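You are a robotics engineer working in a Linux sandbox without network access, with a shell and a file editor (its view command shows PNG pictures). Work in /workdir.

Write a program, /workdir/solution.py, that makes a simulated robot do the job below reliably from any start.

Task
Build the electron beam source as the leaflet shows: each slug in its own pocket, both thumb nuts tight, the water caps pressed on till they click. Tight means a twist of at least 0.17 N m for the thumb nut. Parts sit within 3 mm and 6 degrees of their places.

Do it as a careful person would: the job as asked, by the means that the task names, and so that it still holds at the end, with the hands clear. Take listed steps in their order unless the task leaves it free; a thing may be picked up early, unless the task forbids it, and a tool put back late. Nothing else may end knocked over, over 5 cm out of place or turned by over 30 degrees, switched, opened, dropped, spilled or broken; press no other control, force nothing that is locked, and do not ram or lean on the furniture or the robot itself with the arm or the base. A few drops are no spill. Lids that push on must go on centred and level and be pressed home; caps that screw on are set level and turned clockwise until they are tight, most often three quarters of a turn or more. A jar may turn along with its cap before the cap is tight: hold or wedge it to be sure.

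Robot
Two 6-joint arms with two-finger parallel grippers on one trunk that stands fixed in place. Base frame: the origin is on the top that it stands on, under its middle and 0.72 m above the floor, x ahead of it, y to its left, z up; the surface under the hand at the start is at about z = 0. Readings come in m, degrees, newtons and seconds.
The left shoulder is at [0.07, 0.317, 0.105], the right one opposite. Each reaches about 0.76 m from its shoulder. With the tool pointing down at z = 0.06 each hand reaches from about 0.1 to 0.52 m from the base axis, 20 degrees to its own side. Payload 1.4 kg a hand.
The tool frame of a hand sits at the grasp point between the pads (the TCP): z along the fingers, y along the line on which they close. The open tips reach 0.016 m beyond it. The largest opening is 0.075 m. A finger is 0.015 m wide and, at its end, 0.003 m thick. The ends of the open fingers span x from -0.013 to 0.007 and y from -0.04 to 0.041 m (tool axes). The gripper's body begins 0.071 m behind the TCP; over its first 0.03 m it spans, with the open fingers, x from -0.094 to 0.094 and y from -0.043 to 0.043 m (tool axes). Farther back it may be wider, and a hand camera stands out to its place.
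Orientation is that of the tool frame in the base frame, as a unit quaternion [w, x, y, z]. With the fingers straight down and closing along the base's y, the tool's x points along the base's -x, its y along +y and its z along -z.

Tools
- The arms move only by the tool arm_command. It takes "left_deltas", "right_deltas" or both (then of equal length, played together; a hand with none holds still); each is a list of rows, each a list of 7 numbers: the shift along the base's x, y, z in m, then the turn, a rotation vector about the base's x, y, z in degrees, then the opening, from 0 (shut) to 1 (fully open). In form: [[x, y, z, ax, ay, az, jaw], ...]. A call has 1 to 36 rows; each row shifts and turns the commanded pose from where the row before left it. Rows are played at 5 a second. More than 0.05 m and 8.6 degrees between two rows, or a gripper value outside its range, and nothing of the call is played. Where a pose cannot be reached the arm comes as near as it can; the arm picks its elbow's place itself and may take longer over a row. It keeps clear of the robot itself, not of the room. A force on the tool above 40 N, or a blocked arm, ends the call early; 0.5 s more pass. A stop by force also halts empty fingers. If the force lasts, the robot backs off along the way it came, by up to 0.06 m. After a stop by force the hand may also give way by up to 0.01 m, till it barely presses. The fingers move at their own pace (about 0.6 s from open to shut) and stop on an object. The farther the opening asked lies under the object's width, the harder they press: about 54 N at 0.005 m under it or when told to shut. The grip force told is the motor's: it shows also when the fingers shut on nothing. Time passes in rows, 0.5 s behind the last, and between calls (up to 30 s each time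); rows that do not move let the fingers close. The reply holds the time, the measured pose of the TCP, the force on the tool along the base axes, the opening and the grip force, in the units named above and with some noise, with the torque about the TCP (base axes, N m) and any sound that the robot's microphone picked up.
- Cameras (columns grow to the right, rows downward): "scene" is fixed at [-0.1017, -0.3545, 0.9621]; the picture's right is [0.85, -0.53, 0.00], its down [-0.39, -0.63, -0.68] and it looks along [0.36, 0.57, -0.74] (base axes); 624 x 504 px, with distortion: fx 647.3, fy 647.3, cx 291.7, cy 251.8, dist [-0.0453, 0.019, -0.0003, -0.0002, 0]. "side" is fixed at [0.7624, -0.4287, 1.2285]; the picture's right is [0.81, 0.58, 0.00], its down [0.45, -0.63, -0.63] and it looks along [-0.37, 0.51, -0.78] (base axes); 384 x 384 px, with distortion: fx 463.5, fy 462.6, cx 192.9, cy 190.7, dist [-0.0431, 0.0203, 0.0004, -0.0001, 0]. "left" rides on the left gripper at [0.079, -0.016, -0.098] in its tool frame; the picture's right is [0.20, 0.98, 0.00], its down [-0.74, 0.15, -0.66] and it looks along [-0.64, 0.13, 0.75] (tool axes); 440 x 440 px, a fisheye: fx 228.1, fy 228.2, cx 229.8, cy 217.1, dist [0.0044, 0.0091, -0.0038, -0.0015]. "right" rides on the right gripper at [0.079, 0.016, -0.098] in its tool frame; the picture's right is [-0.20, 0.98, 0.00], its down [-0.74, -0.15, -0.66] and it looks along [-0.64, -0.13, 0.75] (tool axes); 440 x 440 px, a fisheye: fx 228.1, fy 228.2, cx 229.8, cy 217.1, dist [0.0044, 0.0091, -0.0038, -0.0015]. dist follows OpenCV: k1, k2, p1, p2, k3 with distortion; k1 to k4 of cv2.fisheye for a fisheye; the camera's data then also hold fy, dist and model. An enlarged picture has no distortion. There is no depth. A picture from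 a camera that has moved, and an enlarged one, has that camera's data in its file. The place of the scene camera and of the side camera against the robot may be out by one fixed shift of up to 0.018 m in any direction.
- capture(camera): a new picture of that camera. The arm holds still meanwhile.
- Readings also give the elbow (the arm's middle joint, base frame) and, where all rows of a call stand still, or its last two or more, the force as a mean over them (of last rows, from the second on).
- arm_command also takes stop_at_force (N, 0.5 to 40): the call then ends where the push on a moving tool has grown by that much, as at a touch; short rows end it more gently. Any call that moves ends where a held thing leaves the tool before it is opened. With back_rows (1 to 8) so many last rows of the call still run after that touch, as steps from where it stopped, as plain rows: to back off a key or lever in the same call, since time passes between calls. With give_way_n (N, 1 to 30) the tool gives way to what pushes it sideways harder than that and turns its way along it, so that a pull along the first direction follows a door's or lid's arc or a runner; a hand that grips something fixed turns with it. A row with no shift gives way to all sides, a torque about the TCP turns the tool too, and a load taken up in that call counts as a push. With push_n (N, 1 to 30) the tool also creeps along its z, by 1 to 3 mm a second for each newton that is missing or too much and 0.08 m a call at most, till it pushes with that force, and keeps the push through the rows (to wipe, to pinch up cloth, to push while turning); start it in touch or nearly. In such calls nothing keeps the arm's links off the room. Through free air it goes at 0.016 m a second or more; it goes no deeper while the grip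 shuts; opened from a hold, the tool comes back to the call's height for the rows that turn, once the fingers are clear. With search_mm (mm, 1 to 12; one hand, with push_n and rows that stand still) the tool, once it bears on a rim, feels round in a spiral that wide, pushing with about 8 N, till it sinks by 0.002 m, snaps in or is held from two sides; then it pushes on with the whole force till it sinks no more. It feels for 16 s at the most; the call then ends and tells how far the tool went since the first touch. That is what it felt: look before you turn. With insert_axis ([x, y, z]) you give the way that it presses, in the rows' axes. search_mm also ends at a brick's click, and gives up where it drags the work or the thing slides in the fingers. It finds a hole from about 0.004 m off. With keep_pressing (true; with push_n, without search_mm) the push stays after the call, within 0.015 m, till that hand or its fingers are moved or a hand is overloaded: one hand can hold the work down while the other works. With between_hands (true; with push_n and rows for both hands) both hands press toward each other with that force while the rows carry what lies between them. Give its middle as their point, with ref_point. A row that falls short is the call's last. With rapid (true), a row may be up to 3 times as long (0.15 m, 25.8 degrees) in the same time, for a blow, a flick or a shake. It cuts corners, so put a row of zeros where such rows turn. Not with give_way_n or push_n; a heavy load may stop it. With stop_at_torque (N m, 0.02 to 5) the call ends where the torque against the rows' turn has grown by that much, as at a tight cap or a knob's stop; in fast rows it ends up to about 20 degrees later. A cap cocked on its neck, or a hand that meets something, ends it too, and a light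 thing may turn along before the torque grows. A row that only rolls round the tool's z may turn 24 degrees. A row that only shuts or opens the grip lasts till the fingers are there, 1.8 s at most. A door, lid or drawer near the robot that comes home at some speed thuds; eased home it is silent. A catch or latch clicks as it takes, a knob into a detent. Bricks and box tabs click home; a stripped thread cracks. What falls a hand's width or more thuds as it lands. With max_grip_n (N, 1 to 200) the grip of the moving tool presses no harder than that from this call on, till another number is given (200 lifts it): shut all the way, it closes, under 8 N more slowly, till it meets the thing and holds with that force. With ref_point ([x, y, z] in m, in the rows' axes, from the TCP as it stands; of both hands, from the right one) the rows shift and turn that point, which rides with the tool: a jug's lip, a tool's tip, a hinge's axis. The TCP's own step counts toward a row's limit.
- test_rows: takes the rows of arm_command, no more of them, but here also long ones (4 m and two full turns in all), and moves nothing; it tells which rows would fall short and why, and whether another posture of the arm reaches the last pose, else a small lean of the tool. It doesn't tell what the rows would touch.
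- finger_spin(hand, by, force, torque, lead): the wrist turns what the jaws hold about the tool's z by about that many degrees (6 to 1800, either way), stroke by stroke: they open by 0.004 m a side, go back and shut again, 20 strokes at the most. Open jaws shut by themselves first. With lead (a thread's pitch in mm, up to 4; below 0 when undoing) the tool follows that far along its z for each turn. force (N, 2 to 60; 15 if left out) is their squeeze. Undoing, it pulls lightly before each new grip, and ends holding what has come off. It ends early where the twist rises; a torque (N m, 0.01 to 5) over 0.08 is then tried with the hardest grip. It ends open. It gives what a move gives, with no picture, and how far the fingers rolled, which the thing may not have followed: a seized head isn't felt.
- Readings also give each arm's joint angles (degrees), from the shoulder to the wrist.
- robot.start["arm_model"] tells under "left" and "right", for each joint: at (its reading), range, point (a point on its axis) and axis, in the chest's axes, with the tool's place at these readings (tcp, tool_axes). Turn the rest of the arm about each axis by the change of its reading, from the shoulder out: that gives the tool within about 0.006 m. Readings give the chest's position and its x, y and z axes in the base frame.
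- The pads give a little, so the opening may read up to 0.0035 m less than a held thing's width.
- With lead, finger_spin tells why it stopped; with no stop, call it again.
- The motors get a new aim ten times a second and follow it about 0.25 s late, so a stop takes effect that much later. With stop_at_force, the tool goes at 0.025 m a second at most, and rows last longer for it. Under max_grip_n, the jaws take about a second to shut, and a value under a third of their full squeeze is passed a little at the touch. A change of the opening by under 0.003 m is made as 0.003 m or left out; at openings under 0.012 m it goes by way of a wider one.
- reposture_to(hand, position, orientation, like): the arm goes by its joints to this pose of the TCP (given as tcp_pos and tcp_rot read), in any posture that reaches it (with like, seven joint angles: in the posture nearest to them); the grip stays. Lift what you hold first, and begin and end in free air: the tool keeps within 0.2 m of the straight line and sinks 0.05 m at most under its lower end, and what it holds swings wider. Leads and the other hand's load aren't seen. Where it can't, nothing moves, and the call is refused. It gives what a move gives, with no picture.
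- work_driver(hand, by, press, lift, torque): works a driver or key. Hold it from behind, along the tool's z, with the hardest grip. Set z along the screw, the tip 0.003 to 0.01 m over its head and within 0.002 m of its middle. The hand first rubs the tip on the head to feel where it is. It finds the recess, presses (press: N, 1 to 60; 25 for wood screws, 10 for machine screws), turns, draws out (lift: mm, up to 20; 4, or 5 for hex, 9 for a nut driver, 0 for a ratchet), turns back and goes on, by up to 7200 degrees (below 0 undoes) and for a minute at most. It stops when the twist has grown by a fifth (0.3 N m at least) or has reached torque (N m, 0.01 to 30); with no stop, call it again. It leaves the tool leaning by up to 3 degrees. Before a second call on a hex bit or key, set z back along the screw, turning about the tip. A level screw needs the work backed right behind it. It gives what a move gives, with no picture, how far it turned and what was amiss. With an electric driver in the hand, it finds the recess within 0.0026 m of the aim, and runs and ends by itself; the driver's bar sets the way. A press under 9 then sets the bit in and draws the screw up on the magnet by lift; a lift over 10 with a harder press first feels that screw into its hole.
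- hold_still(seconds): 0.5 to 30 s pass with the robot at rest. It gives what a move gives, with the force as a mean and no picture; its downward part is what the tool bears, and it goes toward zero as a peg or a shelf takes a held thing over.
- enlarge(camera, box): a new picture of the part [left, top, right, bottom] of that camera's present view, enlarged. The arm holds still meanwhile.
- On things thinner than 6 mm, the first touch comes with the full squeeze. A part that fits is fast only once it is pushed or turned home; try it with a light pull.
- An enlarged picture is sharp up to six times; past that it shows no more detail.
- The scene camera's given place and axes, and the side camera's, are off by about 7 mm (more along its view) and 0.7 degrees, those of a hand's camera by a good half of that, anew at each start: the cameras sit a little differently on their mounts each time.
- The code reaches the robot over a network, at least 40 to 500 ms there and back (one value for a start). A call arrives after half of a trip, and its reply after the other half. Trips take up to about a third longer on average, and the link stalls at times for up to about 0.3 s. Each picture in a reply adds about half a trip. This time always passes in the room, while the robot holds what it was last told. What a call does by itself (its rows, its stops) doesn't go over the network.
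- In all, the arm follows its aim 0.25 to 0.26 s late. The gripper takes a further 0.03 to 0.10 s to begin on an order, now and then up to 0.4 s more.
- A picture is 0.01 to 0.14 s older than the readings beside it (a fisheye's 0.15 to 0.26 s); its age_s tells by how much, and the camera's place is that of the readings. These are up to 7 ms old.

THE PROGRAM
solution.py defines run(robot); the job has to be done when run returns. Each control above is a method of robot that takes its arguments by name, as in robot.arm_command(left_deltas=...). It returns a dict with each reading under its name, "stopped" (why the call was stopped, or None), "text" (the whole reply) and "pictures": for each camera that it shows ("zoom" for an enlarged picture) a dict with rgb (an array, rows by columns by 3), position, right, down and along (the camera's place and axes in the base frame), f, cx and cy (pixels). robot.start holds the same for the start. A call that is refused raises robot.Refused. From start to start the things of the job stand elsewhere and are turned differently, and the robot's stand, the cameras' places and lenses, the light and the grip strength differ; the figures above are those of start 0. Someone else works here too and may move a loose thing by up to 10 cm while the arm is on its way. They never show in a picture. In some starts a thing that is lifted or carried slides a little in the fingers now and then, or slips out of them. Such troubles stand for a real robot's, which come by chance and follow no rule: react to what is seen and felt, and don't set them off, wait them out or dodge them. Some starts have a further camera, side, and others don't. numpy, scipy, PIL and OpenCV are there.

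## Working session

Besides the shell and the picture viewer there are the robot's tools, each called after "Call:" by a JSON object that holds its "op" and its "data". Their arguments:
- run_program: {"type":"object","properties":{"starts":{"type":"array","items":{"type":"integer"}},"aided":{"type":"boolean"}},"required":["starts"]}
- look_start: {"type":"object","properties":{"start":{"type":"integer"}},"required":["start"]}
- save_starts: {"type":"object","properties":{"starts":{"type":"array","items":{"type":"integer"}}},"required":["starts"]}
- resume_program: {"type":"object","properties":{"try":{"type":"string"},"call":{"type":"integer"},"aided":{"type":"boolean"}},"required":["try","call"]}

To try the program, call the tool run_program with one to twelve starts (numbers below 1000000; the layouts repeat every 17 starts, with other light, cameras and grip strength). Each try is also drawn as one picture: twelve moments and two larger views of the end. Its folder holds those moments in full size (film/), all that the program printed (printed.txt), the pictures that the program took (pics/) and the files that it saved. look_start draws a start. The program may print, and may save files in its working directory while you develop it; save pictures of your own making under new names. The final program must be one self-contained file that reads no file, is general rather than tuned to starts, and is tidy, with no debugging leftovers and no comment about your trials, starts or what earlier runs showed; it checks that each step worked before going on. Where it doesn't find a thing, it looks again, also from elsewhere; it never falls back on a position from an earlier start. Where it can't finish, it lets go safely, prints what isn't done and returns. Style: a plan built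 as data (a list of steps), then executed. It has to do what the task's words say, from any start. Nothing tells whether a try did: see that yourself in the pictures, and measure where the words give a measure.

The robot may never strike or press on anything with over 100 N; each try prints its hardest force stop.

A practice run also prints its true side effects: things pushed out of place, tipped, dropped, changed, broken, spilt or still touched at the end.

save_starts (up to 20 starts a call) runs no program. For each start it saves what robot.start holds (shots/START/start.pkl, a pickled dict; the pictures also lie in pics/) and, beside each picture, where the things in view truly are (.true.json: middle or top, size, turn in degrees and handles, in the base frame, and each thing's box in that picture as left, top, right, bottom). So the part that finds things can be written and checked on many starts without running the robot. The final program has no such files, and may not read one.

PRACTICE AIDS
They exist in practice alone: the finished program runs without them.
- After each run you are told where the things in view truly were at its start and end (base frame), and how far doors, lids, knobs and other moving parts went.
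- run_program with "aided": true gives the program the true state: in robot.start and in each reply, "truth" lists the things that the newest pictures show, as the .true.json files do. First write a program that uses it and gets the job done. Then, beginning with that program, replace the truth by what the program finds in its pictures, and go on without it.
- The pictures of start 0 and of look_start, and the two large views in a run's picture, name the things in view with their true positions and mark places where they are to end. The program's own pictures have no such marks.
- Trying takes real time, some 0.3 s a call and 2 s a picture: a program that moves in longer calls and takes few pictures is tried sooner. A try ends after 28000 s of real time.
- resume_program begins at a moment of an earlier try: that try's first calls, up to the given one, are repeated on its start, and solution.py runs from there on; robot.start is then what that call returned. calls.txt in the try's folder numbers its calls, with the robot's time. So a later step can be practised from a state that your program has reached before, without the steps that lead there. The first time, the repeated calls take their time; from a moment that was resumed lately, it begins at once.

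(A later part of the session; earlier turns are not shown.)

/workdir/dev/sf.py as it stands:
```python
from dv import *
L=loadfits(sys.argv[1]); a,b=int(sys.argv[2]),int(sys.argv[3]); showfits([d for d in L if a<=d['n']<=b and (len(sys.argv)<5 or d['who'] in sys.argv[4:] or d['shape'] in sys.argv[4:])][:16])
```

Call:
{"op": "run_program", "data": {"starts": [16,5], "aided": true}}

```text
start 16: the program ran to its end; ended at 2240 s after 1211 calls; force stops 0; side effects: none; picture: runs/029_start16/film.png
truly, at the start (base frame, m): crucible liner middle [0.202, -0.073, 0.009], turned -67.0 degrees; copper slug middle [0.49, 0.38, 0.012], turned -113.0 degrees; crucible liner middle [0.241, 0.344, 0.009], turned 103.0 degrees; alumina slug middle [0.29, 0.288, 0.012], turned -123.0 degrees; crucible liner middle [0.139, 0.102, 0.009], turned 4.0 degrees; nitride slug middle [0.438, 0.262, 0.012], turned 74.0 degrees; crucible liner middle [0.148, 0.181, 0.009], turned 43.0 degrees; chromia slug middle [0.169, 0.369, 0.012], turned 49.0 degrees; divider cross middle [0.488, 0.156, 0.026], turned 65.0 degrees; pole piece middle [0.455, -0.155, 0.038], turned -90.0 degrees; pole piece middle [0.455, -0.225, 0.038], turned 90.0 degrees; ceramic insulator middle [0.355, -0.187, 0.009], turned 64.0 degrees; ceramic insulator middle [0.581, -0.274, 0.009], turned 72.0 degrees; emitter block middle [0.281, -0.203, 0.007], turned -132.0 degrees; thumb nut middle [0.479, -0.346, 0.007], turned 17.0 degrees; thumb nut middle [0.207, -0.234, 0.007], turned -118.0 degrees
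truly, at the end (base frame, m): crucible liner middle [0.335, 0.05, 0.052], turned -148.0 degrees; copper slug middle [0.334, 0.05, 0.059], turned -175.0 degrees; crucible liner middle [0.384, 0.05, 0.051], turned -46.0 degrees; alumina slug middle [0.335, -0.001, 0.059], turned -57.0 degrees; crucible liner middle [0.335, 0.0, 0.051], turned -32.0 degrees; nitride slug middle [0.384, 0.0, 0.059], turned 24.0 degrees; crucible liner middle [0.385, 0.001, 0.051], turned 135.0 degrees; chromia slug middle [0.384, 0.051, 0.059], turned -74.0 degrees; divider cross middle [0.36, 0.026, 0.068], turned 90.0 degrees; pole piece middle [0.455, -0.16, 0.038], turned -90.0 degrees; pole piece middle [0.455, -0.225, 0.038], turned 90.0 degrees; ceramic insulator middle [0.355, -0.187, 0.009], turned 64.0 degrees; ceramic insulator middle [0.581, -0.274, 0.009], turned 72.0 degrees; emitter block middle [0.281, -0.203, 0.007], turned -132.0 degrees; thumb nut middle [0.479, -0.346, 0.007], turned 17.0 degrees; thumb nut middle [0.207, -0.234, 0.007], turned -118.0 degrees
missing {} leaflet [226.   -2.7   0.    0.    0.   -0.2]
DROPPED liner (np.int64(0), 0) [-208.7   74.    54.2] []
Trouble: test drop
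LOST liner [-208.7   74.    54.2]
DROPPED liner (np.int64(-45), 25) [-199.4   66.9   83.6] [(array([183.,  58.,   9.]), 89.0, 180)]
Trouble: test drop
LOST liner [-199.4   66.9   83.6]
DROPPED liner (np.int64(-75), 50) [-130.4 -103.2  113.2] [(array([216., -97.,  16.]), 29.0, 72), (array([183.,  58.,   9.]), 89.0, 180)]
Trouble: test drop
LOST liner [-130.4 -103.2  113.2]
Trouble: the liner is not where it was
Trouble: the liner is not where it was
Trouble: no liner is found
Trouble: the right arm did not get there: row 4 (row 4: the arm would meet the robot's body; short by 0.01 m and 0.0 degrees)
Trouble: the left arm did not get there: row 3 (row 3: the arm would meet the robot's body; short by 0.007 m and 0.0 degrees)
DROPPED green slug (np.int64(-35), 50) [-175.   357.6  109. ] []
Trouble: test drop
LOST green slug [-175.   357.6  109. ]
DROPPED green slug (np.int64(40), 0) [-186.   353.5   58.4] []
Trouble: test drop
LOST green slug [-186.   353.5   58.4]
DROPPED green slug (np.int64(30), 0) [-200.6  360.    57.7] [(array([121., 397.,  11.]), 66.0, 90)]
Trouble: test drop
LOST green slug [-200.6  360.    57.7]
Trouble: the left arm did not get there: row 1 (row 1: the arm would meet the robot's body; short by 0.004 m and 0.0 degrees)
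Trouble: the left arm did not get there: row 2 (row 2: the arm would meet the robot's body; short by 0.012 m and 0.0 degrees)
DROPPED cross (np.int64(-10), 0) [147.6 130.4  52.6] []
Trouble: test drop
LOST cross [147.6 130.4  52.6]
DROPPED pole piece (np.int64(0), 0) [ 110.8 -181.5   61.2] [(array([ 455., -160.,   38.]), -90.0, 10)]
Trouble: test drop
LOST pole piece [ 110.8 -181.5   61.2]
Trouble: the pole piece is not where it was
DROPPED pole piece (np.int64(-10), 0) [ 113.4 -252.    57.7] [(array([ 455., -160.,   38.]), -90.0, 10)]
Trouble: test drop
LOST pole piece [ 113.4 -252.    57.7]
Trouble: no way is found to bring the pole piece to its place
Trouble: no way is found to bring the pole piece to its place
Trouble: no way is found to bring the pole piece to its place
gave up at 9 place the pole piece at x 15, y 85 mm on the plate
cpu 427 calls 1211

start 5: the program ran to its end; ended at 2307 s after 1080 calls; force stops 0; side effects: none; picture: runs/029_start5/film.png
truly, at the start (base frame, m): crucible liner middle [0.195, 0.189, 0.009], turned 102.0 degrees; copper slug middle [0.195, 0.032, 0.012], turned -55.0 degrees; crucible liner middle [0.385, 0.33, 0.009], turned -67.0 degrees; alumina slug middle [0.517, 0.168, 0.012], turned -144.0 degrees; crucible liner middle [0.27, 0.141, 0.009], turned 177.0 degrees; nitride slug middle [0.419, 0.267, 0.012], turned -65.0 degrees; crucible liner middle [0.134, 0.194, 0.009], turned 73.0 degrees; chromia slug middle [0.508, 0.331, 0.012], turned 66.0 degrees; divider cross middle [0.418, 0.172, 0.026], turned -169.0 degrees; pole piece middle [0.455, -0.205, 0.038], turned -90.0 degrees; pole piece middle [0.455, -0.275, 0.038], turned 90.0 degrees; ceramic insulator middle [0.271, -0.381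, 0.009], turned -60.0 degrees; ceramic insulator middle [0.412, -0.149, 0.009], turned 12.0 degrees; emitter block middle [0.396, -0.393, 0.007], turned 94.0 degrees; thumb nut middle [0.266, -0.302, 0.007], turned -36.0 degrees; thumb nut middle [0.196, -0.291, 0.007], turned 99.0 degrees
truly, at the end (base frame, m): crucible liner middle [0.334, -0.05, 0.052], turned -16.0 degrees; copper slug middle [0.335, 0.0, 0.059], turned -167.0 degrees; crucible liner middle [0.385, 0.0, 0.051], turned -111.0 degrees; alumina slug middle [0.335, -0.05, 0.059], turned 170.0 degrees; crucible liner middle [0.384, -0.05, 0.052], turned 155.0 degrees; nitride slug middle [0.384, -0.049, 0.059], turned -108.0 degrees; crucible liner middle [0.335, 0.001, 0.052], turned -51.0 degrees; chromia slug middle [0.385, 0.0, 0.059], turned 39.0 degrees; divider cross middle [0.359, -0.024, 0.068], turned -180.0 degrees; pole piece middle [0.455, -0.21, 0.038], turned -90.0 degrees; pole piece middle [0.455, -0.28, 0.038], turned 90.0 degrees; ceramic insulator middle [0.271, -0.381, 0.009], turned -60.0 degrees; ceramic insulator middle [0.412, -0.149, 0.009], turned 12.0 degrees; emitter block middle [0.396, -0.393, 0.007], turned 94.0 degrees; thumb nut middle [0.266, -0.302, 0.007], turned -36.0 degrees; thumb nut middle [0.196, -0.291, 0.007], turned 99.0 degrees
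missing {'blue cap': 1} leaflet [ 232.9 -113.     0.     0.     0.    -3.9]
DROPPED liner (np.int64(0), 0) [-75.5 161.7  54.4] []
Trouble: test drop
LOST liner [-75.5 161.7  54.4]
DROPPED liner (np.int64(-60), 25) [ 51.9 356.7  83.8] []
Trouble: test drop
LOST liner [ 51.9 356.7  83.8]
DROPPED liner (np.int64(-75), 50) [ 97.6 356.8 111.8] []
Trouble: test drop
LOST liner [ 97.6 356.8 111.8]
DROPPED green slug (np.int64(-60), 0) [179.1 356.1  63.3] [(array([448., 337.,  11.]), 84.0, 90)]
Trouble: test drop
LOST green slug [179.1 356.1  63.3]
DROPPED green slug (np.int64(-45), 50) [108.  363.8 122. ] [(array([472., 335.,  11.]), 85.0, 90)]
Trouble: test drop
LOST green slug [108.  363.8 122. ]
DROPPED green slug (np.int64(-30), 25) [136.5 362.   93.8] [(array([520., 332.,  12.]), 105.0, 180)]
Trouble: test drop
LOST green slug [136.5 362.   93.8]
DROPPED cross (np.int64(-10), 0) [ 75.8 195.7  52.5] []
Trouble: test drop
LOST cross [ 75.8 195.7  52.5]
DROPPED pole piece (np.int64(0), 0) [ 109.1 -180.9   58.5] [(array([ 455., -210.,   38.]), -90.0, 10)]
Trouble: test drop
LOST pole piece [ 109.1 -180.9   58.5]
DROPPED pole piece (np.int64(-10), 0) [ 114.6 -249.7   56.2] [(array([ 455., -210.,   38.]), -90.0, 10), (array([ 455., -280.,   38.]), 90.0, 10)]
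Trouble: test drop
LOST pole piece [ 114.6 -249.7   56.2]
Trouble: no pole piece is found
Trouble: no pole piece is found
Trouble: no pole piece is found
gave up at 9 place the pole piece at x 15, y 85 mm on the plate
cpu 373 calls 1080
```

```bash
cd /workdir/dev; grep -h "tell_ends\|DROPPED\|LEG green" ../runs/029_start5/log.txt | sed 's/  */ /g' | cut -c1-150 | sed -n '4,24p'; echo; awk '/DROPPED liner .np.int64.-45/,/STATE 2/' ../runs/029_start16/log.txt | grep -v "look_at_plate\|inspect_load\|TEXT\|STOP\|STATE\|LOWER\|LOST\|test drop" | sed 's/  */ /g' | cut -c1-140 | grep -v "detect.* w0.[0-5]" | head -44; python sf.py 029_start5 0 2000 tell_ends
```

```text
[336 t623] LEG green slug left cost 18 hold 10 from [162.4 356.9 0. ] to [40. 25. 47.] j [ 4. 42. 66. 60. -1. -3.] [-43. 39. 60. 69. -1. 1.]
[353 t651] PRINT DROPPED green slug (np.int64(-60), 0) [179.1 356.1 63.3] [(array([448., 337., 11.]), 84.0, 90)]
[362 t662] fit tell_ends SLUG 0.83 w0.78 sh1.00 e103 [-1.4 -0.4 -1.4 0.1 0.8 -0.2] at [112.6 361.1 9.7]
[362 t662] fit tell_ends SLUG 0.81 w0.75 sh1.00 e86 [-1. -0.3 -0.9 0.1 1.3 -0.4] at [ 89.1 364. 10.1]
[363 t662] LEG green slug left cost 60 hold 52 from [114.1 361.1 11. ] to [-25. 260. 2.2] j [ 9. 8. 126. 9. -10. -9.] [-42. 23. 118. 59. 34. -54.]
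[376 t693] PRINT DROPPED green slug (np.int64(-45), 50) [108. 363.8 122. ] [(array([472., 335., 11.]), 85.0, 90)]
[384 t702] fit tell_ends SLUG 0.79 w0.73 sh1.00 e92 [-3.8 0.9 -1.9 0.1 1.2 0.7] at [135.1 361. 9.1]
[384 t702] fit tell_ends SLUG 0.68 w0.65 sh1.00 e51 [-4.5 0.6 -0.9 -0.2 -2.2 -0.4] at [110.5 363.1 10.1]
[385 t702] LEG green slug left cost 60 hold 52 from [136.8 360.8 11. ] to [-25. 260. 2.2] j [ 7. 12. 121. 9. -8. -7.] [-42. 23. 118. 59. 34. -54.]
[403 t737] PRINT DROPPED green slug (np.int64(-30), 25) [136.5 362. 93.8] [(array([520., 332., 12.]), 105.0, 180)]
[410 t744] fit tell_ends SLUG 0.85 w0.81 sh1.00 e112 [ 2.7 -2.6 -0.8 -0.1 0.5 3.1] at [170.6 358.5 -0.8]
[410 t744] fit tell_ends SLUG 0.89 w0.87 sh1.00 e108 [ 3.4 -1.8 -1.8 1. -0.6 -1.4] at [171.4 359.2 22.3]
[411 t744] LEG green slug left cost 18 hold 10 from [171.5 358.6 -0. ] to [40. 25. 47.] j [ 5. 45. 62. 63. 3. 19.] [-43. 39. 61. 69. -0. 1.]
[544 t933] PRINT DROPPED cross (np.int64(-10), 0) [ 75.8 195.7 52.5] []
[595 t1005] PRINT DROPPED pole piece (np.int64(0), 0) [ 109.1 -180.9 58.5] [(array([ 455., -210., 38.]), -90.0, 10)]
[725 t1336] PRINT DROPPED pole piece (np.int64(-10), 0) [ 114.6 -249.7 56.2] [(array([ 455., -210., 38.]), -90.0, 10), (array([ 455., -280., 38.]), 90

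[86 t127] PRINT DROPPED liner (np.int64(-45), 25) [-199.4 66.9 83.6] [(array([183., 58., 9.]), 89.0, 180)]
[89 t128] fit detect LINER 0.96 w0.95 sh1.00 e115 [-0.7 0.6 0.6 -0.3 0.3 1.8] at [-160.4 28.5 17.6]
[89 t128] LEG liner left cost 17 hold 0 from [-143.4 -97.7 0. ] to [40. 25. 43.1] j [-64. 36. 79. 64. -0. 51.] [-44. 31. 78. 71. -0. -90.]
[91 t133] fit confirm LINER 0.86 w0.81 sh1.00 e156 [-0.2 -1.9 1.5 -0.4 0.1 -0.1] at [-143.6 -99.5 1.5]
[93 t136] fit confirm LINER 0.86 w0.82 sh1.00 e153 [-0.1 -0.9 0.8 -0.1 0.2 0.7] at [-143.7 -99.5 0.9]
[98 t143] TAKE liner 35.2 58.3
[102 t151] PRINT DROPPED liner (np.int64(-75), 50) [-130.4 -103.2 113.2] [(array([216., -97., 16.]), 29.0, 72), (array([183., 58., 9.]), 89.
[106 t151] fit detect LINER 0.86 w0.84 sh1.00 e149 [ 0.1 -0.1 -0. -2.1 -1.9 -0.1] at [-134.5 -116. 13.6]
[106 t151] LEG liner left cost 17 hold 0 from [-104.5 320.8 0. ] to [40. 25. 43.1] j [ 15. -5. 132. 52. -0. 1.] [-44. 31. 78. 71. -0. -90.]
[108 t161] fit confirm LINER 0.92 w0.91 sh1.00 e183 [-0.8 -1.2 -0.3 0.2 0.1 -1.6] at [-105.4 319.6 -0.3]
[110 t163] fit confirm LINER 0.92 w0.91 sh1.00 e177 [ 0.4 -0.3 -0.4 0.1 -0. 0.7] at [-104.7 319.2 -0.4]
[115 t171] TAKE liner 35.4 58.6
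[130 t188] fit locate LINER 0.78 w0.76 sh0.90 e109 [-0.7 0.2 -0. -0.2 -0.2 -0.2] at [39.3 25.2 43.1]
[130 t188] LOCATE liner True [ 0.4 -0.6 -0. 0.3 0. -0.2]
[130 t188] LEG liner left cost 22 hold 10 from [-197.5 156.6 0. ] to [ 40. -25. 43.1] j [-45. -4. 134. 59. -3. 17.] [-33. 36. 71. 71. -10. 9
[132 t194] fit confirm LINER 0.97 w0.96 sh1.00 e178 [-1.2 -1.3 0.2 -0.1 0.2 -0. ] at [-198.7 155.3 0.2]
[134 t196] fit confirm LINER 0.95 w0.94 sh1.00 e191 [-0.4 -0.8 0. 0. 0.1 -3. ] at [-199. 154.7 0. ]
[139 t204] TAKE liner 35.2 58.0
[159 t224] fit locate LINER 0.95 w0.93 sh1.00 e171 [ 0. 0.9 -0. 1.4 -0.6 0. ] at [ 40. -24.1 43.1]
[159 t224] LOCATE liner True [ 0.8 0.4 -0. 0.2 -1.5 0. ]
```

View /workdir/pics/a.png

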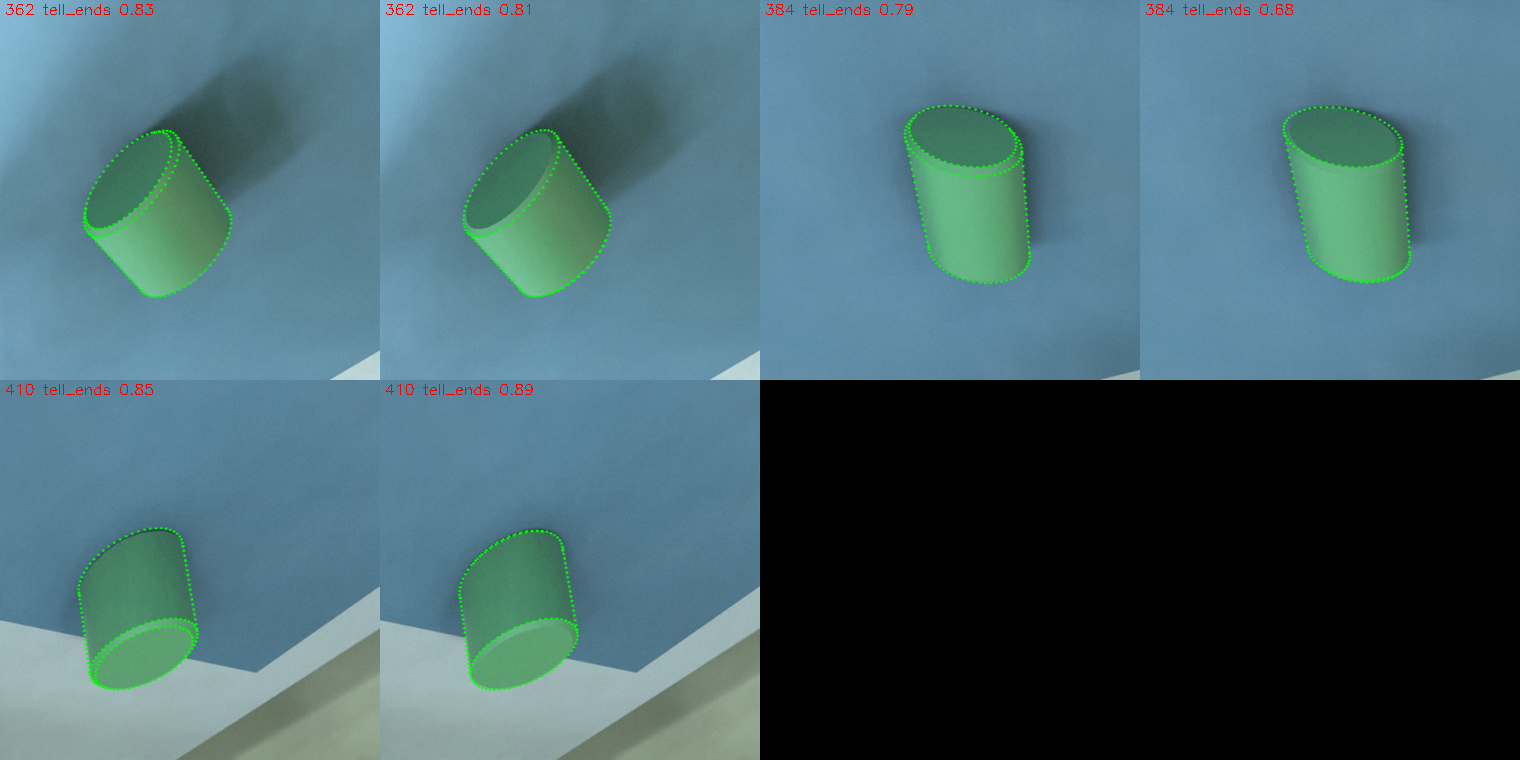

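```bash
cd /workdir/src; wc -l *.py; cat a_geometry.py b_models.py
```

```text
  307 a_geometry.py
  218 b_models.py
  193 c_vision.py
  436 d_arm.py
  302 e_cell.py
  131 f_route.py
  296 g_skills.py
   35 h_plan.py
   80 i_run.py
 1998 total
"""Builds the electron beam source that the leaflet shows.

Lengths are in mm and angles in degrees. The world frame lies on the bench under the middle of the
source's base plate. Things are found by fitting their edges to pictures, and the plate serves as
the reference against which the cameras and the arms are calibrated while they work.
"""
from collections import Counter, namedtuple
from dataclasses import dataclass
from functools import lru_cache
from typing import Callable

import cv2
import numpy as np
from scipy.sparse.csgraph import dijkstra
from scipy.spatial import ConvexHull
from scipy.spatial.transform import Rotation


class Trouble(Exception):
    """Something did not go as intended."""
    weight = 1    # how many tries it uses up


class Impasse(Trouble):
    """A trouble that another try is unlikely to get round."""
    weight = 5


# ------------------------------------------------------------------------------------------ poses

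def rot(axis, degrees):
    """Turns (4 x 4) about 'x', 'y' or 'z'; takes one angle or an array of them."""
    angle = np.radians(degrees)
    i, j = {'x': (1, 2), 'y': (2, 0), 'z': (0, 1)}[axis]
    out = np.zeros(np.shape(angle) + (4, 4)) + np.eye(4)
    out[..., i, i] = out[..., j, j] = np.cos(angle)
    out[..., j, i], out[..., i, j] = np.sin(angle), -np.sin(angle)
    return out


def shift(x=0.0, y=0.0, z=0.0):
    out = np.zeros(np.shape(x + y + z) + (4, 4)) + np.eye(4)
    out[..., 0, 3], out[..., 1, 3], out[..., 2, 3] = x, y, z
    return out


def twist(v):
    """The pose with the shift v[:3] and the rotation vector v[3:]."""
    out = shift(*v[:3])
    out[:3, :3] = cv2.Rodrigues(np.radians(np.asarray(v[3:6], float)))[0]
    return out


def untwist(pose):
    return np.concatenate([pose[..., :3, 3], Rotation.from_matrix(pose[..., :3, :3]).as_rotvec(degrees=True)], -1)


def step_between(a, b):
    """Shift and turn, along the outer axes, that lead from pose a to pose b."""
    return np.r_[b[:3, 3] - a[:3, 3], untwist(b @ inv(a))[3:]]


def stepped(pose, step):
    out = twist(np.r_[0, 0, 0, step[3:]]) @ pose
    out[:3, 3] = pose[:3, 3] + step[:3]
    return out


def moved(pose, points):
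    """Points (n x 3) under one pose or under an array of poses."""
    return np.asarray(points) @ np.swapaxes(pose[..., :3, :3], -1, -2) + pose[..., None, :3, 3]


def frame(right, down, along, position):
    out = shift(*position)
    out[:3, :3] = Rotation.from_matrix(np.transpose([right, down, along])).as_matrix()
    return out


def tilt(pose):
    return np.degrees(np.arccos(np.clip(pose[2, 2], -1, 1)))


def heading(vector):
    return np.degrees(np.arctan2(vector[1], vector[0]))


def spread(*sigmas):
    return np.diag(np.square(np.array(sigmas, float)))


def spread_at(pose, level, height, lean, turn):
    """The covariance of a pose's twist, from spreads along and about the world's axes."""
    axes = np.kron(np.eye(2), pose[:3, :3])
    return axes.T @ spread(level, level, height, lean, lean, turn) @ axes


def grid(*axes):
    return np.stack(np.meshgrid(*axes, indexing='ij'), -1).reshape(-1, len(axes)).astype(float)


def unit(v):
    return v / (norm(v, axis=-1, keepdims=True) + 1e-12)


inv, norm = np.linalg.inv, np.linalg.norm


# ----------------------------------------------------------------------------------------- shapes

def line(a, b, pitch):
    """Rows of point, direction and a nudge out of the material, along a straight edge."""
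    a, b = np.array(a, float), np.array(b, float)
    count = max(2, int(norm(b - a) / pitch))
    points = a + (np.arange(count)[:, None] + 0.5) / count * (b - a)
    return np.c_[points, np.tile(unit(b - a), (count, 1)), np.zeros((count, 3))]


class Lines:
    """Edges with no body behind them."""

    def __init__(self, *paths, pitch=2.0):
        self.fixed = np.vstack([line(a, b, pitch) for path in paths for a, b in zip(path, path[1:])])

    def edges(self, eye):
        return self.fixed


class Hull:
    """A convex body."""

    def __init__(self, corners, pitch=2.0):
        self.corners = np.array(corners, float)
        hull = ConvexHull(self.corners)
        self.planes = np.unique(hull.equations.round(5), axis=0)
        rows = [np.zeros((0, 9))]
        for i, others in enumerate(hull.neighbors):
            for k, j in enumerate(others):
                if pitch and j > i and hull.equations[i, :3] @ hull.equations[j, :3] < 0.97:
                    rows.append(line(*self.corners[np.delete(hull.simplices[i], k)], pitch))
        self.fixed = np.vstack(rows)

    def edges(self, eye):
        return self.fixed

    def hides(self, points, eye):
        near = points @ self.planes[:, :3].T + self.planes[:, 3] + 0.15
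        rate = (eye - points) @ self.planes[:, :3].T + 1e-9
        crossing = -near / rate
        return np.where(rate < 0, crossing, 0).max(1).clip(0) < np.where(rate > 0, crossing, 1).min(1).clip(None, 1)

    def distance(self, points):
        return (points @ self.planes[:, :3].T + self.planes[:, 3]).max(1)


def block(xs, ys, zs, pitch=2.0):
    return Hull(grid(xs, ys, zs), pitch)


class Lathe:
    """A round, upright body. Its outline (r, z) runs outward and down, with the air on its left."""

    def __init__(self, outline, x=0.0, y=0.0, pitch=1.5):
        self.outline, self.at, self.pitch = np.array(outline, float), np.array([x, y, 0.0]), pitch
        self.normals = unit(np.diff(self.outline, axis=0))[:, ::-1] * [-1, 1]
        self.radius, self.bottom, self.top = self.outline[:, 0].max(), *np.sort(self.outline[:, 1])[[0, -1]]
        self.corners = self.at + grid([-self.radius, self.radius], [-self.radius, self.radius], [self.bottom, self.top])
        rows = [np.zeros((0, 9))]
        for k, (r, z) in enumerate(self.outline):
            if r > 0 and pitch:
                count = max(12, int(2 * np.pi * r / pitch))
                angle = (np.arange(count) + 0.5) * 2 * np.pi / count
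                c, s, one = np.cos(angle), np.sin(angle), np.ones(count)
                out, up = 0.15 * unit(self.normals[max(k - 1, 0):k + 1].sum(0))
                rows.append(np.c_[x + r * c, y + r * s, z * one, -s, c, 0 * one, out * c, out * s, up * one])
        self.fixed = np.vstack(rows)

    def edges(self, eye):
        """The circles, and the sides where they turn away from the eye."""
        rows, eye = [self.fixed], eye - self.at
        for (r0, z0), (r1, z1), (out, up) in zip(self.outline, self.outline[1:], self.normals):
            cosine = (r0 - up * (eye[2] - z0) / out) / (norm(eye[:2]) + 1e-9) if out > 0.9 else 2
            if self.pitch and abs(cosine) < 1 and z0 - z1 > 3:
                for angle in np.arctan2(eye[1], eye[0]) + np.array([-1, 1]) * np.arccos(cosine):
                    way = np.array([np.cos(angle), np.sin(angle), 0])
                    side = line(self.at + r0 * way + [0, 0, z0], self.at + r1 * way + [0, 0, z1], self.pitch)
                    side[:, 6:] = 0.15 * way
                    rows.append(side)
        return np.vstack(rows)

    def hides(self, points, eye):
        p, d = points - self.at, eye - points + 1e-9
        pp, pd, dd = (p[:, :2] ** 2).sum(1), (p[:, :2] * d[:, :2]).sum(1), (d[:, :2] ** 2).sum(1)
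        hidden = np.zeros(len(p), bool)
        for (r0, z0), (r1, z1) in zip(self.outline, self.outline[1:]):
            if abs(z1 - z0) < 1e-6:
                t = (z0 - p[:, 2]) / d[:, 2]
                square = pp + 2 * t * pd + t * t * dd
                hidden |= (t > 0) & (t < 1) & ((square - r0 * r0) * (square - r1 * r1) <= 0)
                continue
            slope = (r1 - r0) / (z1 - z0)
            radius, rate = r0 + slope * (p[:, 2] - z0), slope * d[:, 2]
            a, b = dd - rate * rate + 1e-9, pd - radius * rate
            square = b * b - a * (pp - radius * radius)
            for root in (-1, 1):
                t = (root * np.sqrt(np.abs(square)) - b) / a
                z = p[:, 2] + t * d[:, 2]
                hidden |= (square > 0) & (t > 0) & (t < 1) & ((z - z0) * (z - z1) <= 0)
        return hidden

    def distance(self, points):
        out = (norm(points[:, :2] - self.at[:2], axis=1) - self.radius).clip(0)
        up = np.maximum(points[:, 2] - self.top, self.bottom - points[:, 2])
        return np.where(out > 0, np.hypot(out, up.clip(0)), up)


class Dome(Lathe):
    """A cup that stands upside down, with a rounded shoulder."""

    def __init__(self, radius, height, fillet, bore, depth):
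        super().__init__([(0, height), (radius - fillet, height), (radius, height - fillet), (radius, 0),
                          (bore, 0), (bore, depth), (0, depth)], pitch=1)
        self.fillet, self.mouth = fillet, self.fixed[self.fixed[:, 2] < 1]
        self.hubs = self.fixed[self.fixed[:, 2] > height - 1e-6] - [0, 0, fillet, 0, 0, 0, 0, 0, 0]

    def edges(self, eye):
        """The mouth, and the side and the shoulder where they turn away from the eye."""
        radial, sight = unit(self.hubs[:, :3] * [1, 1, 0]), unit(eye - self.hubs[:, :3])
        out, up = (sight * radial).sum(1)[:, None], sight[:, 2:]
        normals = unit(np.abs(up) * radial + np.abs(out) * [0, 0, 1])
        shoulder = np.c_[self.hubs[:, :3] + self.fillet * normals, unit(np.cross(normals, sight)), 0.15 * normals]
        return np.vstack([self.mouth, shoulder[(out * up)[:, 0] < 0], super().edges(eye)[len(self.fixed):]])


class Shape:
    """A rigid thing, made of bodies and bare edges."""

    def __init__(self, *pieces):
        self.pieces = pieces
        self.bodies = [piece for piece in pieces if not isinstance(piece, Lines)]
        self.bounds = [(b.corners.mean(0), norm(b.corners - b.corners.mean(0), axis=1).max()) for b in self.bodies]
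        self.corners = np.vstack([body.corners for body in self.bodies] or [piece.fixed[:, :3] for piece in pieces])
        self.low, self.high = self.corners.min(0), self.corners.max(0)
        self.middle = (self.low + self.high) / 2
        self.points = np.vstack([piece.fixed[:, :3] for piece in pieces])

    def edges(self, eye):
        """The edges that the thing does not itself hide from the eye."""
        rows = np.vstack([piece.edges(eye) for piece in self.pieces])
        return rows[~self.hides(rows[:, :3] + rows[:, 6:], eye)]

    def hides(self, points, eye):
        hidden, rays = np.zeros(len(points), bool), unit(points - eye)
        for body, (middle, radius) in zip(self.bodies, self.bounds):
            way = middle - eye
            near = np.flatnonzero(~hidden & (way @ way - (rays @ way) ** 2 < radius ** 2))
            if len(near):
                hidden[near] = body.hides(points[near], eye)
        return hidden

    def distance(self, points):
        return np.min([body.distance(points) for body in self.bodies], axis=0)


class Thing:
    """A shape at a pose."""

    def __init__(self, shape, pose):
        self.shape, self.pose = shape, pose

    @property
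    def middle(self):
        return moved(self.pose, [self.shape.middle])[0]

    @property
    def corners(self):
        return moved(self.pose, self.shape.corners)

    def hides(self, points, eye):
        back = inv(self.pose)
        return self.shape.hides(moved(back, points), moved(back, [eye])[0])

    def gaps(self, points, radii, cap):
        """How far balls are from the thing; anything over cap is given as cap."""
        local, out = moved(inv(self.pose), points), np.full(len(points), float(cap))
        near = np.maximum(self.shape.low - local, local - self.shape.high).max(1) - radii < cap
        if near.any():
            out[near] = np.minimum(self.shape.distance(local[near]) - radii[near], cap)
        return out


class Balls:
    """Balls that wrap an arm."""

    def __init__(self, middles, radii):
        self.middles, self.radii = middles, radii

    def hides(self, points, eye):
        ways = self.middles - eye
        along = np.clip(unit(points - eye) @ ways.T, 0, norm(points - eye, axis=1)[:, None])
        return ((ways ** 2).sum(1) - 2 * along * (unit(points - eye) @ ways.T) + along ** 2 < self.radii ** 2).any(1)

    def gaps(self, points, radii, cap):
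        squares = (points ** 2).sum(1)[:, None] - 2 * points @ self.middles.T + (self.middles ** 2).sum(1)
        return np.minimum((np.sqrt(squares.clip(0)) - self.radii).min(1) - radii, cap)


# ------------------------------------------------------------------------------- the kit's shapes

POCKETS = {(a, b): (15.0 + 25 * a, 25.0 * b) for a in (1, -1) for b in (1, -1)}
STUDS = {side: (-93.0, 26.0 * side) for side in (1, -1)}
NIPPLES = {side: (100.0, 35.0 * side) for side in (1, -1)}
THREAD = 1.0    # the pitch of the M6 studs
TIGHT = 0.17    # N m, for a thumb nut
SLOTS = {side: (15.0, 85.0 * side) for side in (1, -1)}


def loop(xs, ys, z):
    return [(xs[i], ys[j], z) for i, j in ((0, 0), (1, 0), (1, 1), (0, 1), (0, 0))]


def ring(x, y, z, radius, count=12):
    return [(x + radius * np.cos(a), y + radius * np.sin(a), z) for a in np.linspace(0, 2 * np.pi, count + 1)]


def plate_shape():
    pieces = [block([-118.8, 118.8], [-104.4, 104.4], [0, 11.9], None),
              Lines(loop([-118.8, 118.8], [-104.4, 104.4], 11.9), pitch=4),
              Lathe([(0, 42), (59.8, 42), (59.8, 12)], 15, 0, 3)]
    for (a, b), (x, y) in POCKETS.items():
        pieces += [Lathe([(0, 42.5), (14.55, 42.5), (16.9, 51.65), (21.5, 51.65), (22.4, 42.2)], x, y, 2.5),
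                   Lathe([(0, 14), (4.3, 14), (4.3, 12)], 107 * a, 92.1 * b, 3)]
    for x, y in STUDS.values():
        pieces.append(Lathe([(0, 55.9), (1.8, 55.9), (2.9, 54.9), (2.9, 12)], x, y, 2))
    for x, y in NIPPLES.values():
        pieces += [Lathe([(0, 56.9), (3.8, 56.9), (4.85, 55.7), (4.85, 39.8), (8.4, 39.8), (8.4, 36)], x, y, 2),
                   Lathe([(0, 36), (9, 36), (9, 12)], x, y, None)]
    for x, y in SLOTS.values():
        pieces += [block([x - 49.5, x + 49.5], [y - 8.45, y + 8.45], [12, 26.5], 4),
                   Lines(*[[(x - 45, y + side, 26.5), (x + 45, y + side, 26.5)] for side in (5.9, -5.9)], pitch=4)]
    return Shape(*pieces)


PLATE = plate_shape()
PLATE_MARKS = np.vstack([grid(np.linspace(-119, 119, 7), np.linspace(-104, 104, 6), [12]), grid([-40, 70], [-50, 50], [52])])
LINER = Shape(Lathe([(0, 3.9), (12, 3.9), (15.48, 17), (18.57, 17), (14.1, 0), (0, 0)]))
SLUG = Shape(Lathe([(0, 24.1), (10.03, 24.1), (11.04, 23), (11.04, 0.5), (0, 0.5)], pitch=1.2))
INSULATOR = Shape(Lathe([(3.43, 0), (3.43, 17), (4.45, 18.1), (8.06, 18.1), (8.06, 0), (3.43, 0)], pitch=1))
NUT = Shape(Lathe([(3.35, 2.8), (3.35, 13), (12.6, 13), (12.6, 2.8), (3.35, 2.8)], pitch=1.2),
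            Lathe([(6, 2.8), (6, 0), (3.35, 0)], pitch=1.2))
CAP = Shape(Dome(8.83, 22.15, 1.7, 6.3, 18))
CROSS = Shape(block([-50, 50], [-1.5, 1.5], [0, 26]), block([-1.5, 1.5], [-50, 50], [0, 26]),
              Lathe([(0, 52), (6, 52), (7, 51), (7, 0)]))
EMITTER = Shape(block([-40, 40], [-10.85, 10.85], [0, 13.9]),
                Lines(ring(26, 0, 14, 3.8), ring(-26, 0, 14, 3.8), loop([-11, 11], [-6, 6], 14.2)))
POLE = Shape(Hull([(x, y, z) for y in (-4, 4) for x, z in ((-45, 0), (-45, 66), (-21.5, 66), (45, 36), (45, 0))]))
RACK = Shape(block([-56, 56], [-55, 55], [-10, 4.7], None), Lines(loop([-56, 56], [-55, 55], 4.7), pitch=3),
             *[block([-49.5, 49.5], [y - 8.3, y + 8.3], [5, 19.5], None) for y in (35, -35)],
             *[Lathe([(0, 8), (4, 8), (4, 5)], x, 0, 2) for x in (45, -45)])
RACK_SLOTS = [rot('z', turn) @ shift(0, 35, 5) for turn in (0, 180)]
FULL_RACK = Shape(*RACK.pieces, *[Hull(moved(slot, POLE.corners), 3) for slot in RACK_SLOTS])


@dataclass(frozen=True, eq=False)
class Kind:
    """A sort of part. Its frame lies under its middle; the fingers take it across its y."""
    name: str
    shape: Shape
    width: float           # between the fingers
    tips: float            # how high over its foot the fingertips stay
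    colours: tuple = ()    # bare metal has none of its own
    repeat: int = 0        # the turn about its z after which it looks the same; 0 if it is round
    spins: tuple = (0,)    # the turns about its z at which the fingers may take it
    grip_x: float = 0.0    # where along it they take hold
    lies: float = 90.0     # the tilt at which it lies on its side

    def span(self, hold):
        """Its width between the fingers, for a pose of the tool in its frame."""
        return self.shape.high[2] if abs(hold[2, 1]) > 0.7 else self.width

    def grounded(self, poses):
        """The poses, raised or lowered till it just touches the bench."""
        return shift(z=-moved(poses, self.shape.points)[..., 2].min(-1)) @ poses

    def resting(self, turn):
        """Its pose on the bench when it has been turned over like that."""
        return self.grounded(turn @ shift(*-self.shape.middle))

    def falls(self):
        """The poses in which it may rest on the bench if it is not upright."""
        if self.shape is POLE:
            return [self.resting(turn) for turn in (rot('y', 90), rot('x', 90), rot('x', -90))]
        return [] if self.repeat else [self.resting(rot('y', lean)) for lean in (self.lies, 180)]

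    def settled(self, pose):
        """The pose in which it comes to rest on the bench when it is let go in this one."""
        if self.repeat:
            return pose
        lean = min((0, self.lies, 180), key=lambda lean: abs(lean - tilt(pose)))
        return shift(*Thing(self.shape, pose).middle[:2]) @ rot('z', heading(pose[:, 2])) @ self.resting(rot('y', lean))

    def both_ways(self, pose):
        """The pose, and the one that fills the same room end for end."""
        return pose, pose @ shift(z=self.shape.high[2]) @ rot('y', 180)


KINDS = {kind.name: kind for kind in (
    Kind('liner', LINER, 37, 11.0, ('black',), lies=75.3),
    Kind('slug', SLUG, 22, 16.0, ('green', 'yellow', 'orange', 'white')),
    Kind('cross', CROSS, 14, 34.0, repeat=90, spins=(0, 15, 30, 45, 60, 75)),
    Kind('pole piece', POLE, 8, 36.0, repeat=360, spins=(0, 180), grip_x=-6.0),
    Kind('insulator', INSULATOR, 16, 5.0, ('white',)),
    Kind('emitter', EMITTER, 22, 3.0, repeat=180),
    Kind('nut', NUT, 25, 3.5, ('yellow',)),
    Kind('cap', CAP, 17.5, 8.0, ('red', 'blue')))}
RACK_OF_POLES = Kind('pole piece', FULL_RACK, 0, 0, repeat=180)
HUES = {'red': 0, 'orange': 20, 'yellow': 50, 'green': 130, 'blue': 225}


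def colour_among(colours, hue, saturation, brightness):
    """The name of the colour, if it is one of those given."""
    if 'black' in colours:
        return 'black' if brightness < 0.35 else None
    if saturation < 0.33:
        return 'white' if 'white' in colours and brightness > 0.3 else None
    miss, name = min([(abs((hue - HUES[name] + 180) % 360 - 180), name) for name in colours if name in HUES], default=(180, None))
    return name if miss < 35 and (name != 'blue' or saturation > 0.5) else None


class Part(Thing):
    """One of the kit's parts, where it was last seen."""

    def __init__(self, kind, pose, colour):
        super().__init__(kind.shape, pose)
        self.kind, self.colour, self.seated = kind, colour, False
        self.ends_known = bool(kind.repeat) or kind.shape is LINER or tilt(pose) < 45
        self.name = f'{colour} {kind.name}' if len(kind.colours) > 1 else kind.name
        self.points = kind.shape.points[::1 + len(kind.shape.points) // 70]


# -------------------------------------------------------------------------------------- the bench

def on_leaflet(y, up, behind=0.0):
    return 0.5 * up + behind, y, 5 + 0.866 * up


def easel(half_width, pitch=None):
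    """A board that leans back by 30 degrees, with its stand."""
    sides = (-half_width, half_width)
    return [Hull([on_leaflet(y, up, behind) for y in sides for up in (-5, 300) for behind in (0.5, 4)], pitch),
            Hull([(x, y - 50 * np.sign(y), z) for y in sides for x, z in ((4, 0), (190, 0), (190, 5), (110, 185))], None)]


LEAFLET = Shape(*easel(210), Lines(
    [on_leaflet(y, up) for y, up, _ in loop([-210, 210], [0, 300], 0)],
    *[[on_leaflet(200, up), on_leaflet(-200, up)] for up in (8, 94.5, 182, 269)],
    *[[on_leaflet(y, low), on_leaflet(y, high)] for y, low, high in
      ((200, 8, 269), (100, 8, 269), (0, 94.5, 269), (-100, 94.5, 269), (-200, 8, 269), (-50, 8, 94.5))], pitch=8))
LEAFLET_ZONE = Thing(Shape(*easel(600)), shift(180))
BENCH = (-395.0, 330.0), (-445.0, 440.0)
SURROUNDINGS = [Thing(Shape(body), shift()) for body in (
    block([-1200, 600], [505, 900], [-100, 1200], None),
    Lathe([(0, 1200), (30, 1200), (30, -100)], 122, 473, None),
    block([-66, 57], [-612, -456], [0, 22], None),
    block([-115, 45], [-1000, -675], [0, 145], None))] + [Thing(Shape(*easel(300)), shift(200, -770))]
UNKNOWN_PARTS = Thing(Shape(block(*BENCH, [0, 72], None)), shift())


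# -------------------------------------------------------------------------------------- the robot

TRUNK = Shape(Lathe([(0, 60), (51, 60), (51, 0)], pitch=None), block([-36, 36], [-30, 30], [50, 105], None),
              Hull([(x - 0.358 * up, y, 100 + up) for x, y, up in grid([-22, 22], [-20, 20], [0, 600])], None))
PEDESTAL = Shape(block([-37, 37], [-101, 101], [0, 8], None), Lathe([(0, 150), (48, 150), (48, 0)], pitch=None))
PEDESTAL_ZONE = Shape(block([-42, 42], [-114, 114], [0, 61], None), Lathe([(0, 160), (63, 160), (63, 0)], pitch=None))
DOWN = np.diag([-1.0, 1.0, -1.0, 1.0])
LIMITS = {'left': np.array([[-168, -80, 30, -86.5, -80, -115], [145, 114, 168, 86.5, 80, 115]]),
          'right': np.array([[-145, -80, 30, -86.5, -80, -115], [168, 114, 168, 86.5, 80, 115]])}
STROKE = 75.0
FINGERTIP = 17.0

# Outlines of the left hand's fingers as its camera sees them: x, outward from the pad, z.
FINGER_OUTLINES = {
    -1: [(-53.0, 1.9, -34.6), (-11.9, -0.6, 11.6), (1.7, -0.2, 18.7), (3.6, 2.2, 18.1), (4.1, 7.2, -11.0), (4.2, 25.4, -55.0)],
    1: [(-50.2, 2.7, -33.8), (-8.3, 0.7, 15.3), (2.0, 1.7, 18.4), (4.4, 3.4, 17.0), (4.3, 8.5, -10.7), (4.5, 24.5, -49.5)]}
# Sections through a finger: z, from x, to x, thickness.
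FINGER_SECTIONS = [(FINGERTIP, -7, 5.5, 3), (12, -13, 6, 4), (6, -18, 6, 5), (-1, -24, 6, 6), (-10, -32, 6, 8),
                   (-20, -41, 6, 12), (-32, -53, 6, 17), (-45, -72, 6, 23), (-58, -92, 6, 27)]


@lru_cache(maxsize=None)
def hand_shape(side, width):
    """The gripper at an opening, for what it hides and with the edges of its fingers."""
    mirror = 1 if side == 'left' else -1
    pieces = [block([-92, 9], [-72, 72], [-92, -60], None), Lathe([(0, -60), (32, -60), (32, -200)], -44, 0, None)]
    for finger, outline in FINGER_OUTLINES.items():
        pieces.append(Lines([(x, mirror * finger * (width / 2 + y), z) for x, y, z in outline], pitch=1.2))
        for sections in (FINGER_SECTIONS[:5], FINGER_SECTIONS[4:]):
            pieces.append(Hull([(x, finger * (width / 2 + y), z + 1) for z, *xs, thickness in sections
                                for x in xs for y in (-0.5, thickness + 1)], None))
    return Shape(*pieces)


@lru_cache(maxsize=None)
def hand_balls(side, width):
    """Rows of x, y, z and radius in the tool frame."""
    rows = []
    for z, back, front, thickness in FINGER_SECTIONS:
        radius = thickness / 2
        for x in np.linspace(back + radius, front - radius, 5):
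            rows += [(x, finger * (width / 2 + radius), min(z, FINGERTIP - radius), radius) for finger in (-1, 1)]
    rows += [(x, y, -81, 20) for x in (-76, -44, -10) for y in (-32, 0, 32)]
    rows += [(x, y, -70, 16) for x in (-80, -44, -8) for y in (width / 2 + 20, -width / 2 - 20)]
    rows += [(-44, 0, -115, 38), (-44, 0, -150, 38), (-74, 0, -104, 22)]
    lens = np.array([86, -16 if side == 'left' else 16, -107])
    rows += [(*lens, 24)] + [(*(lens + share * ([-44, 0, -125] - lens)), 12) for share in (0.25, 0.4, 0.55, 0.7)]
    return np.array(rows, float)


# Balls round the links: index of the link's frame, x, y, z, radius.
LINK_BALLS = np.array([(0, 0, 0, z, 42) for z in (60, 110, 160)] + [
    (0, 0, 0, 215, 52), (0, 0, 0, 264, 56), (1, -50, 0, 15, 56), (1, -58, 0, 65, 50), (1, -60, 0, 115, 38),
    (1, -60, 0, 160, 38), (1, -60, 0, 205, 40), (1, -60, 0, 245, 48),
    (2, 0, 0, -74, 45), (2, 45, 0, -74, 45), (2, 25, 0, -30, 42)], float)
```

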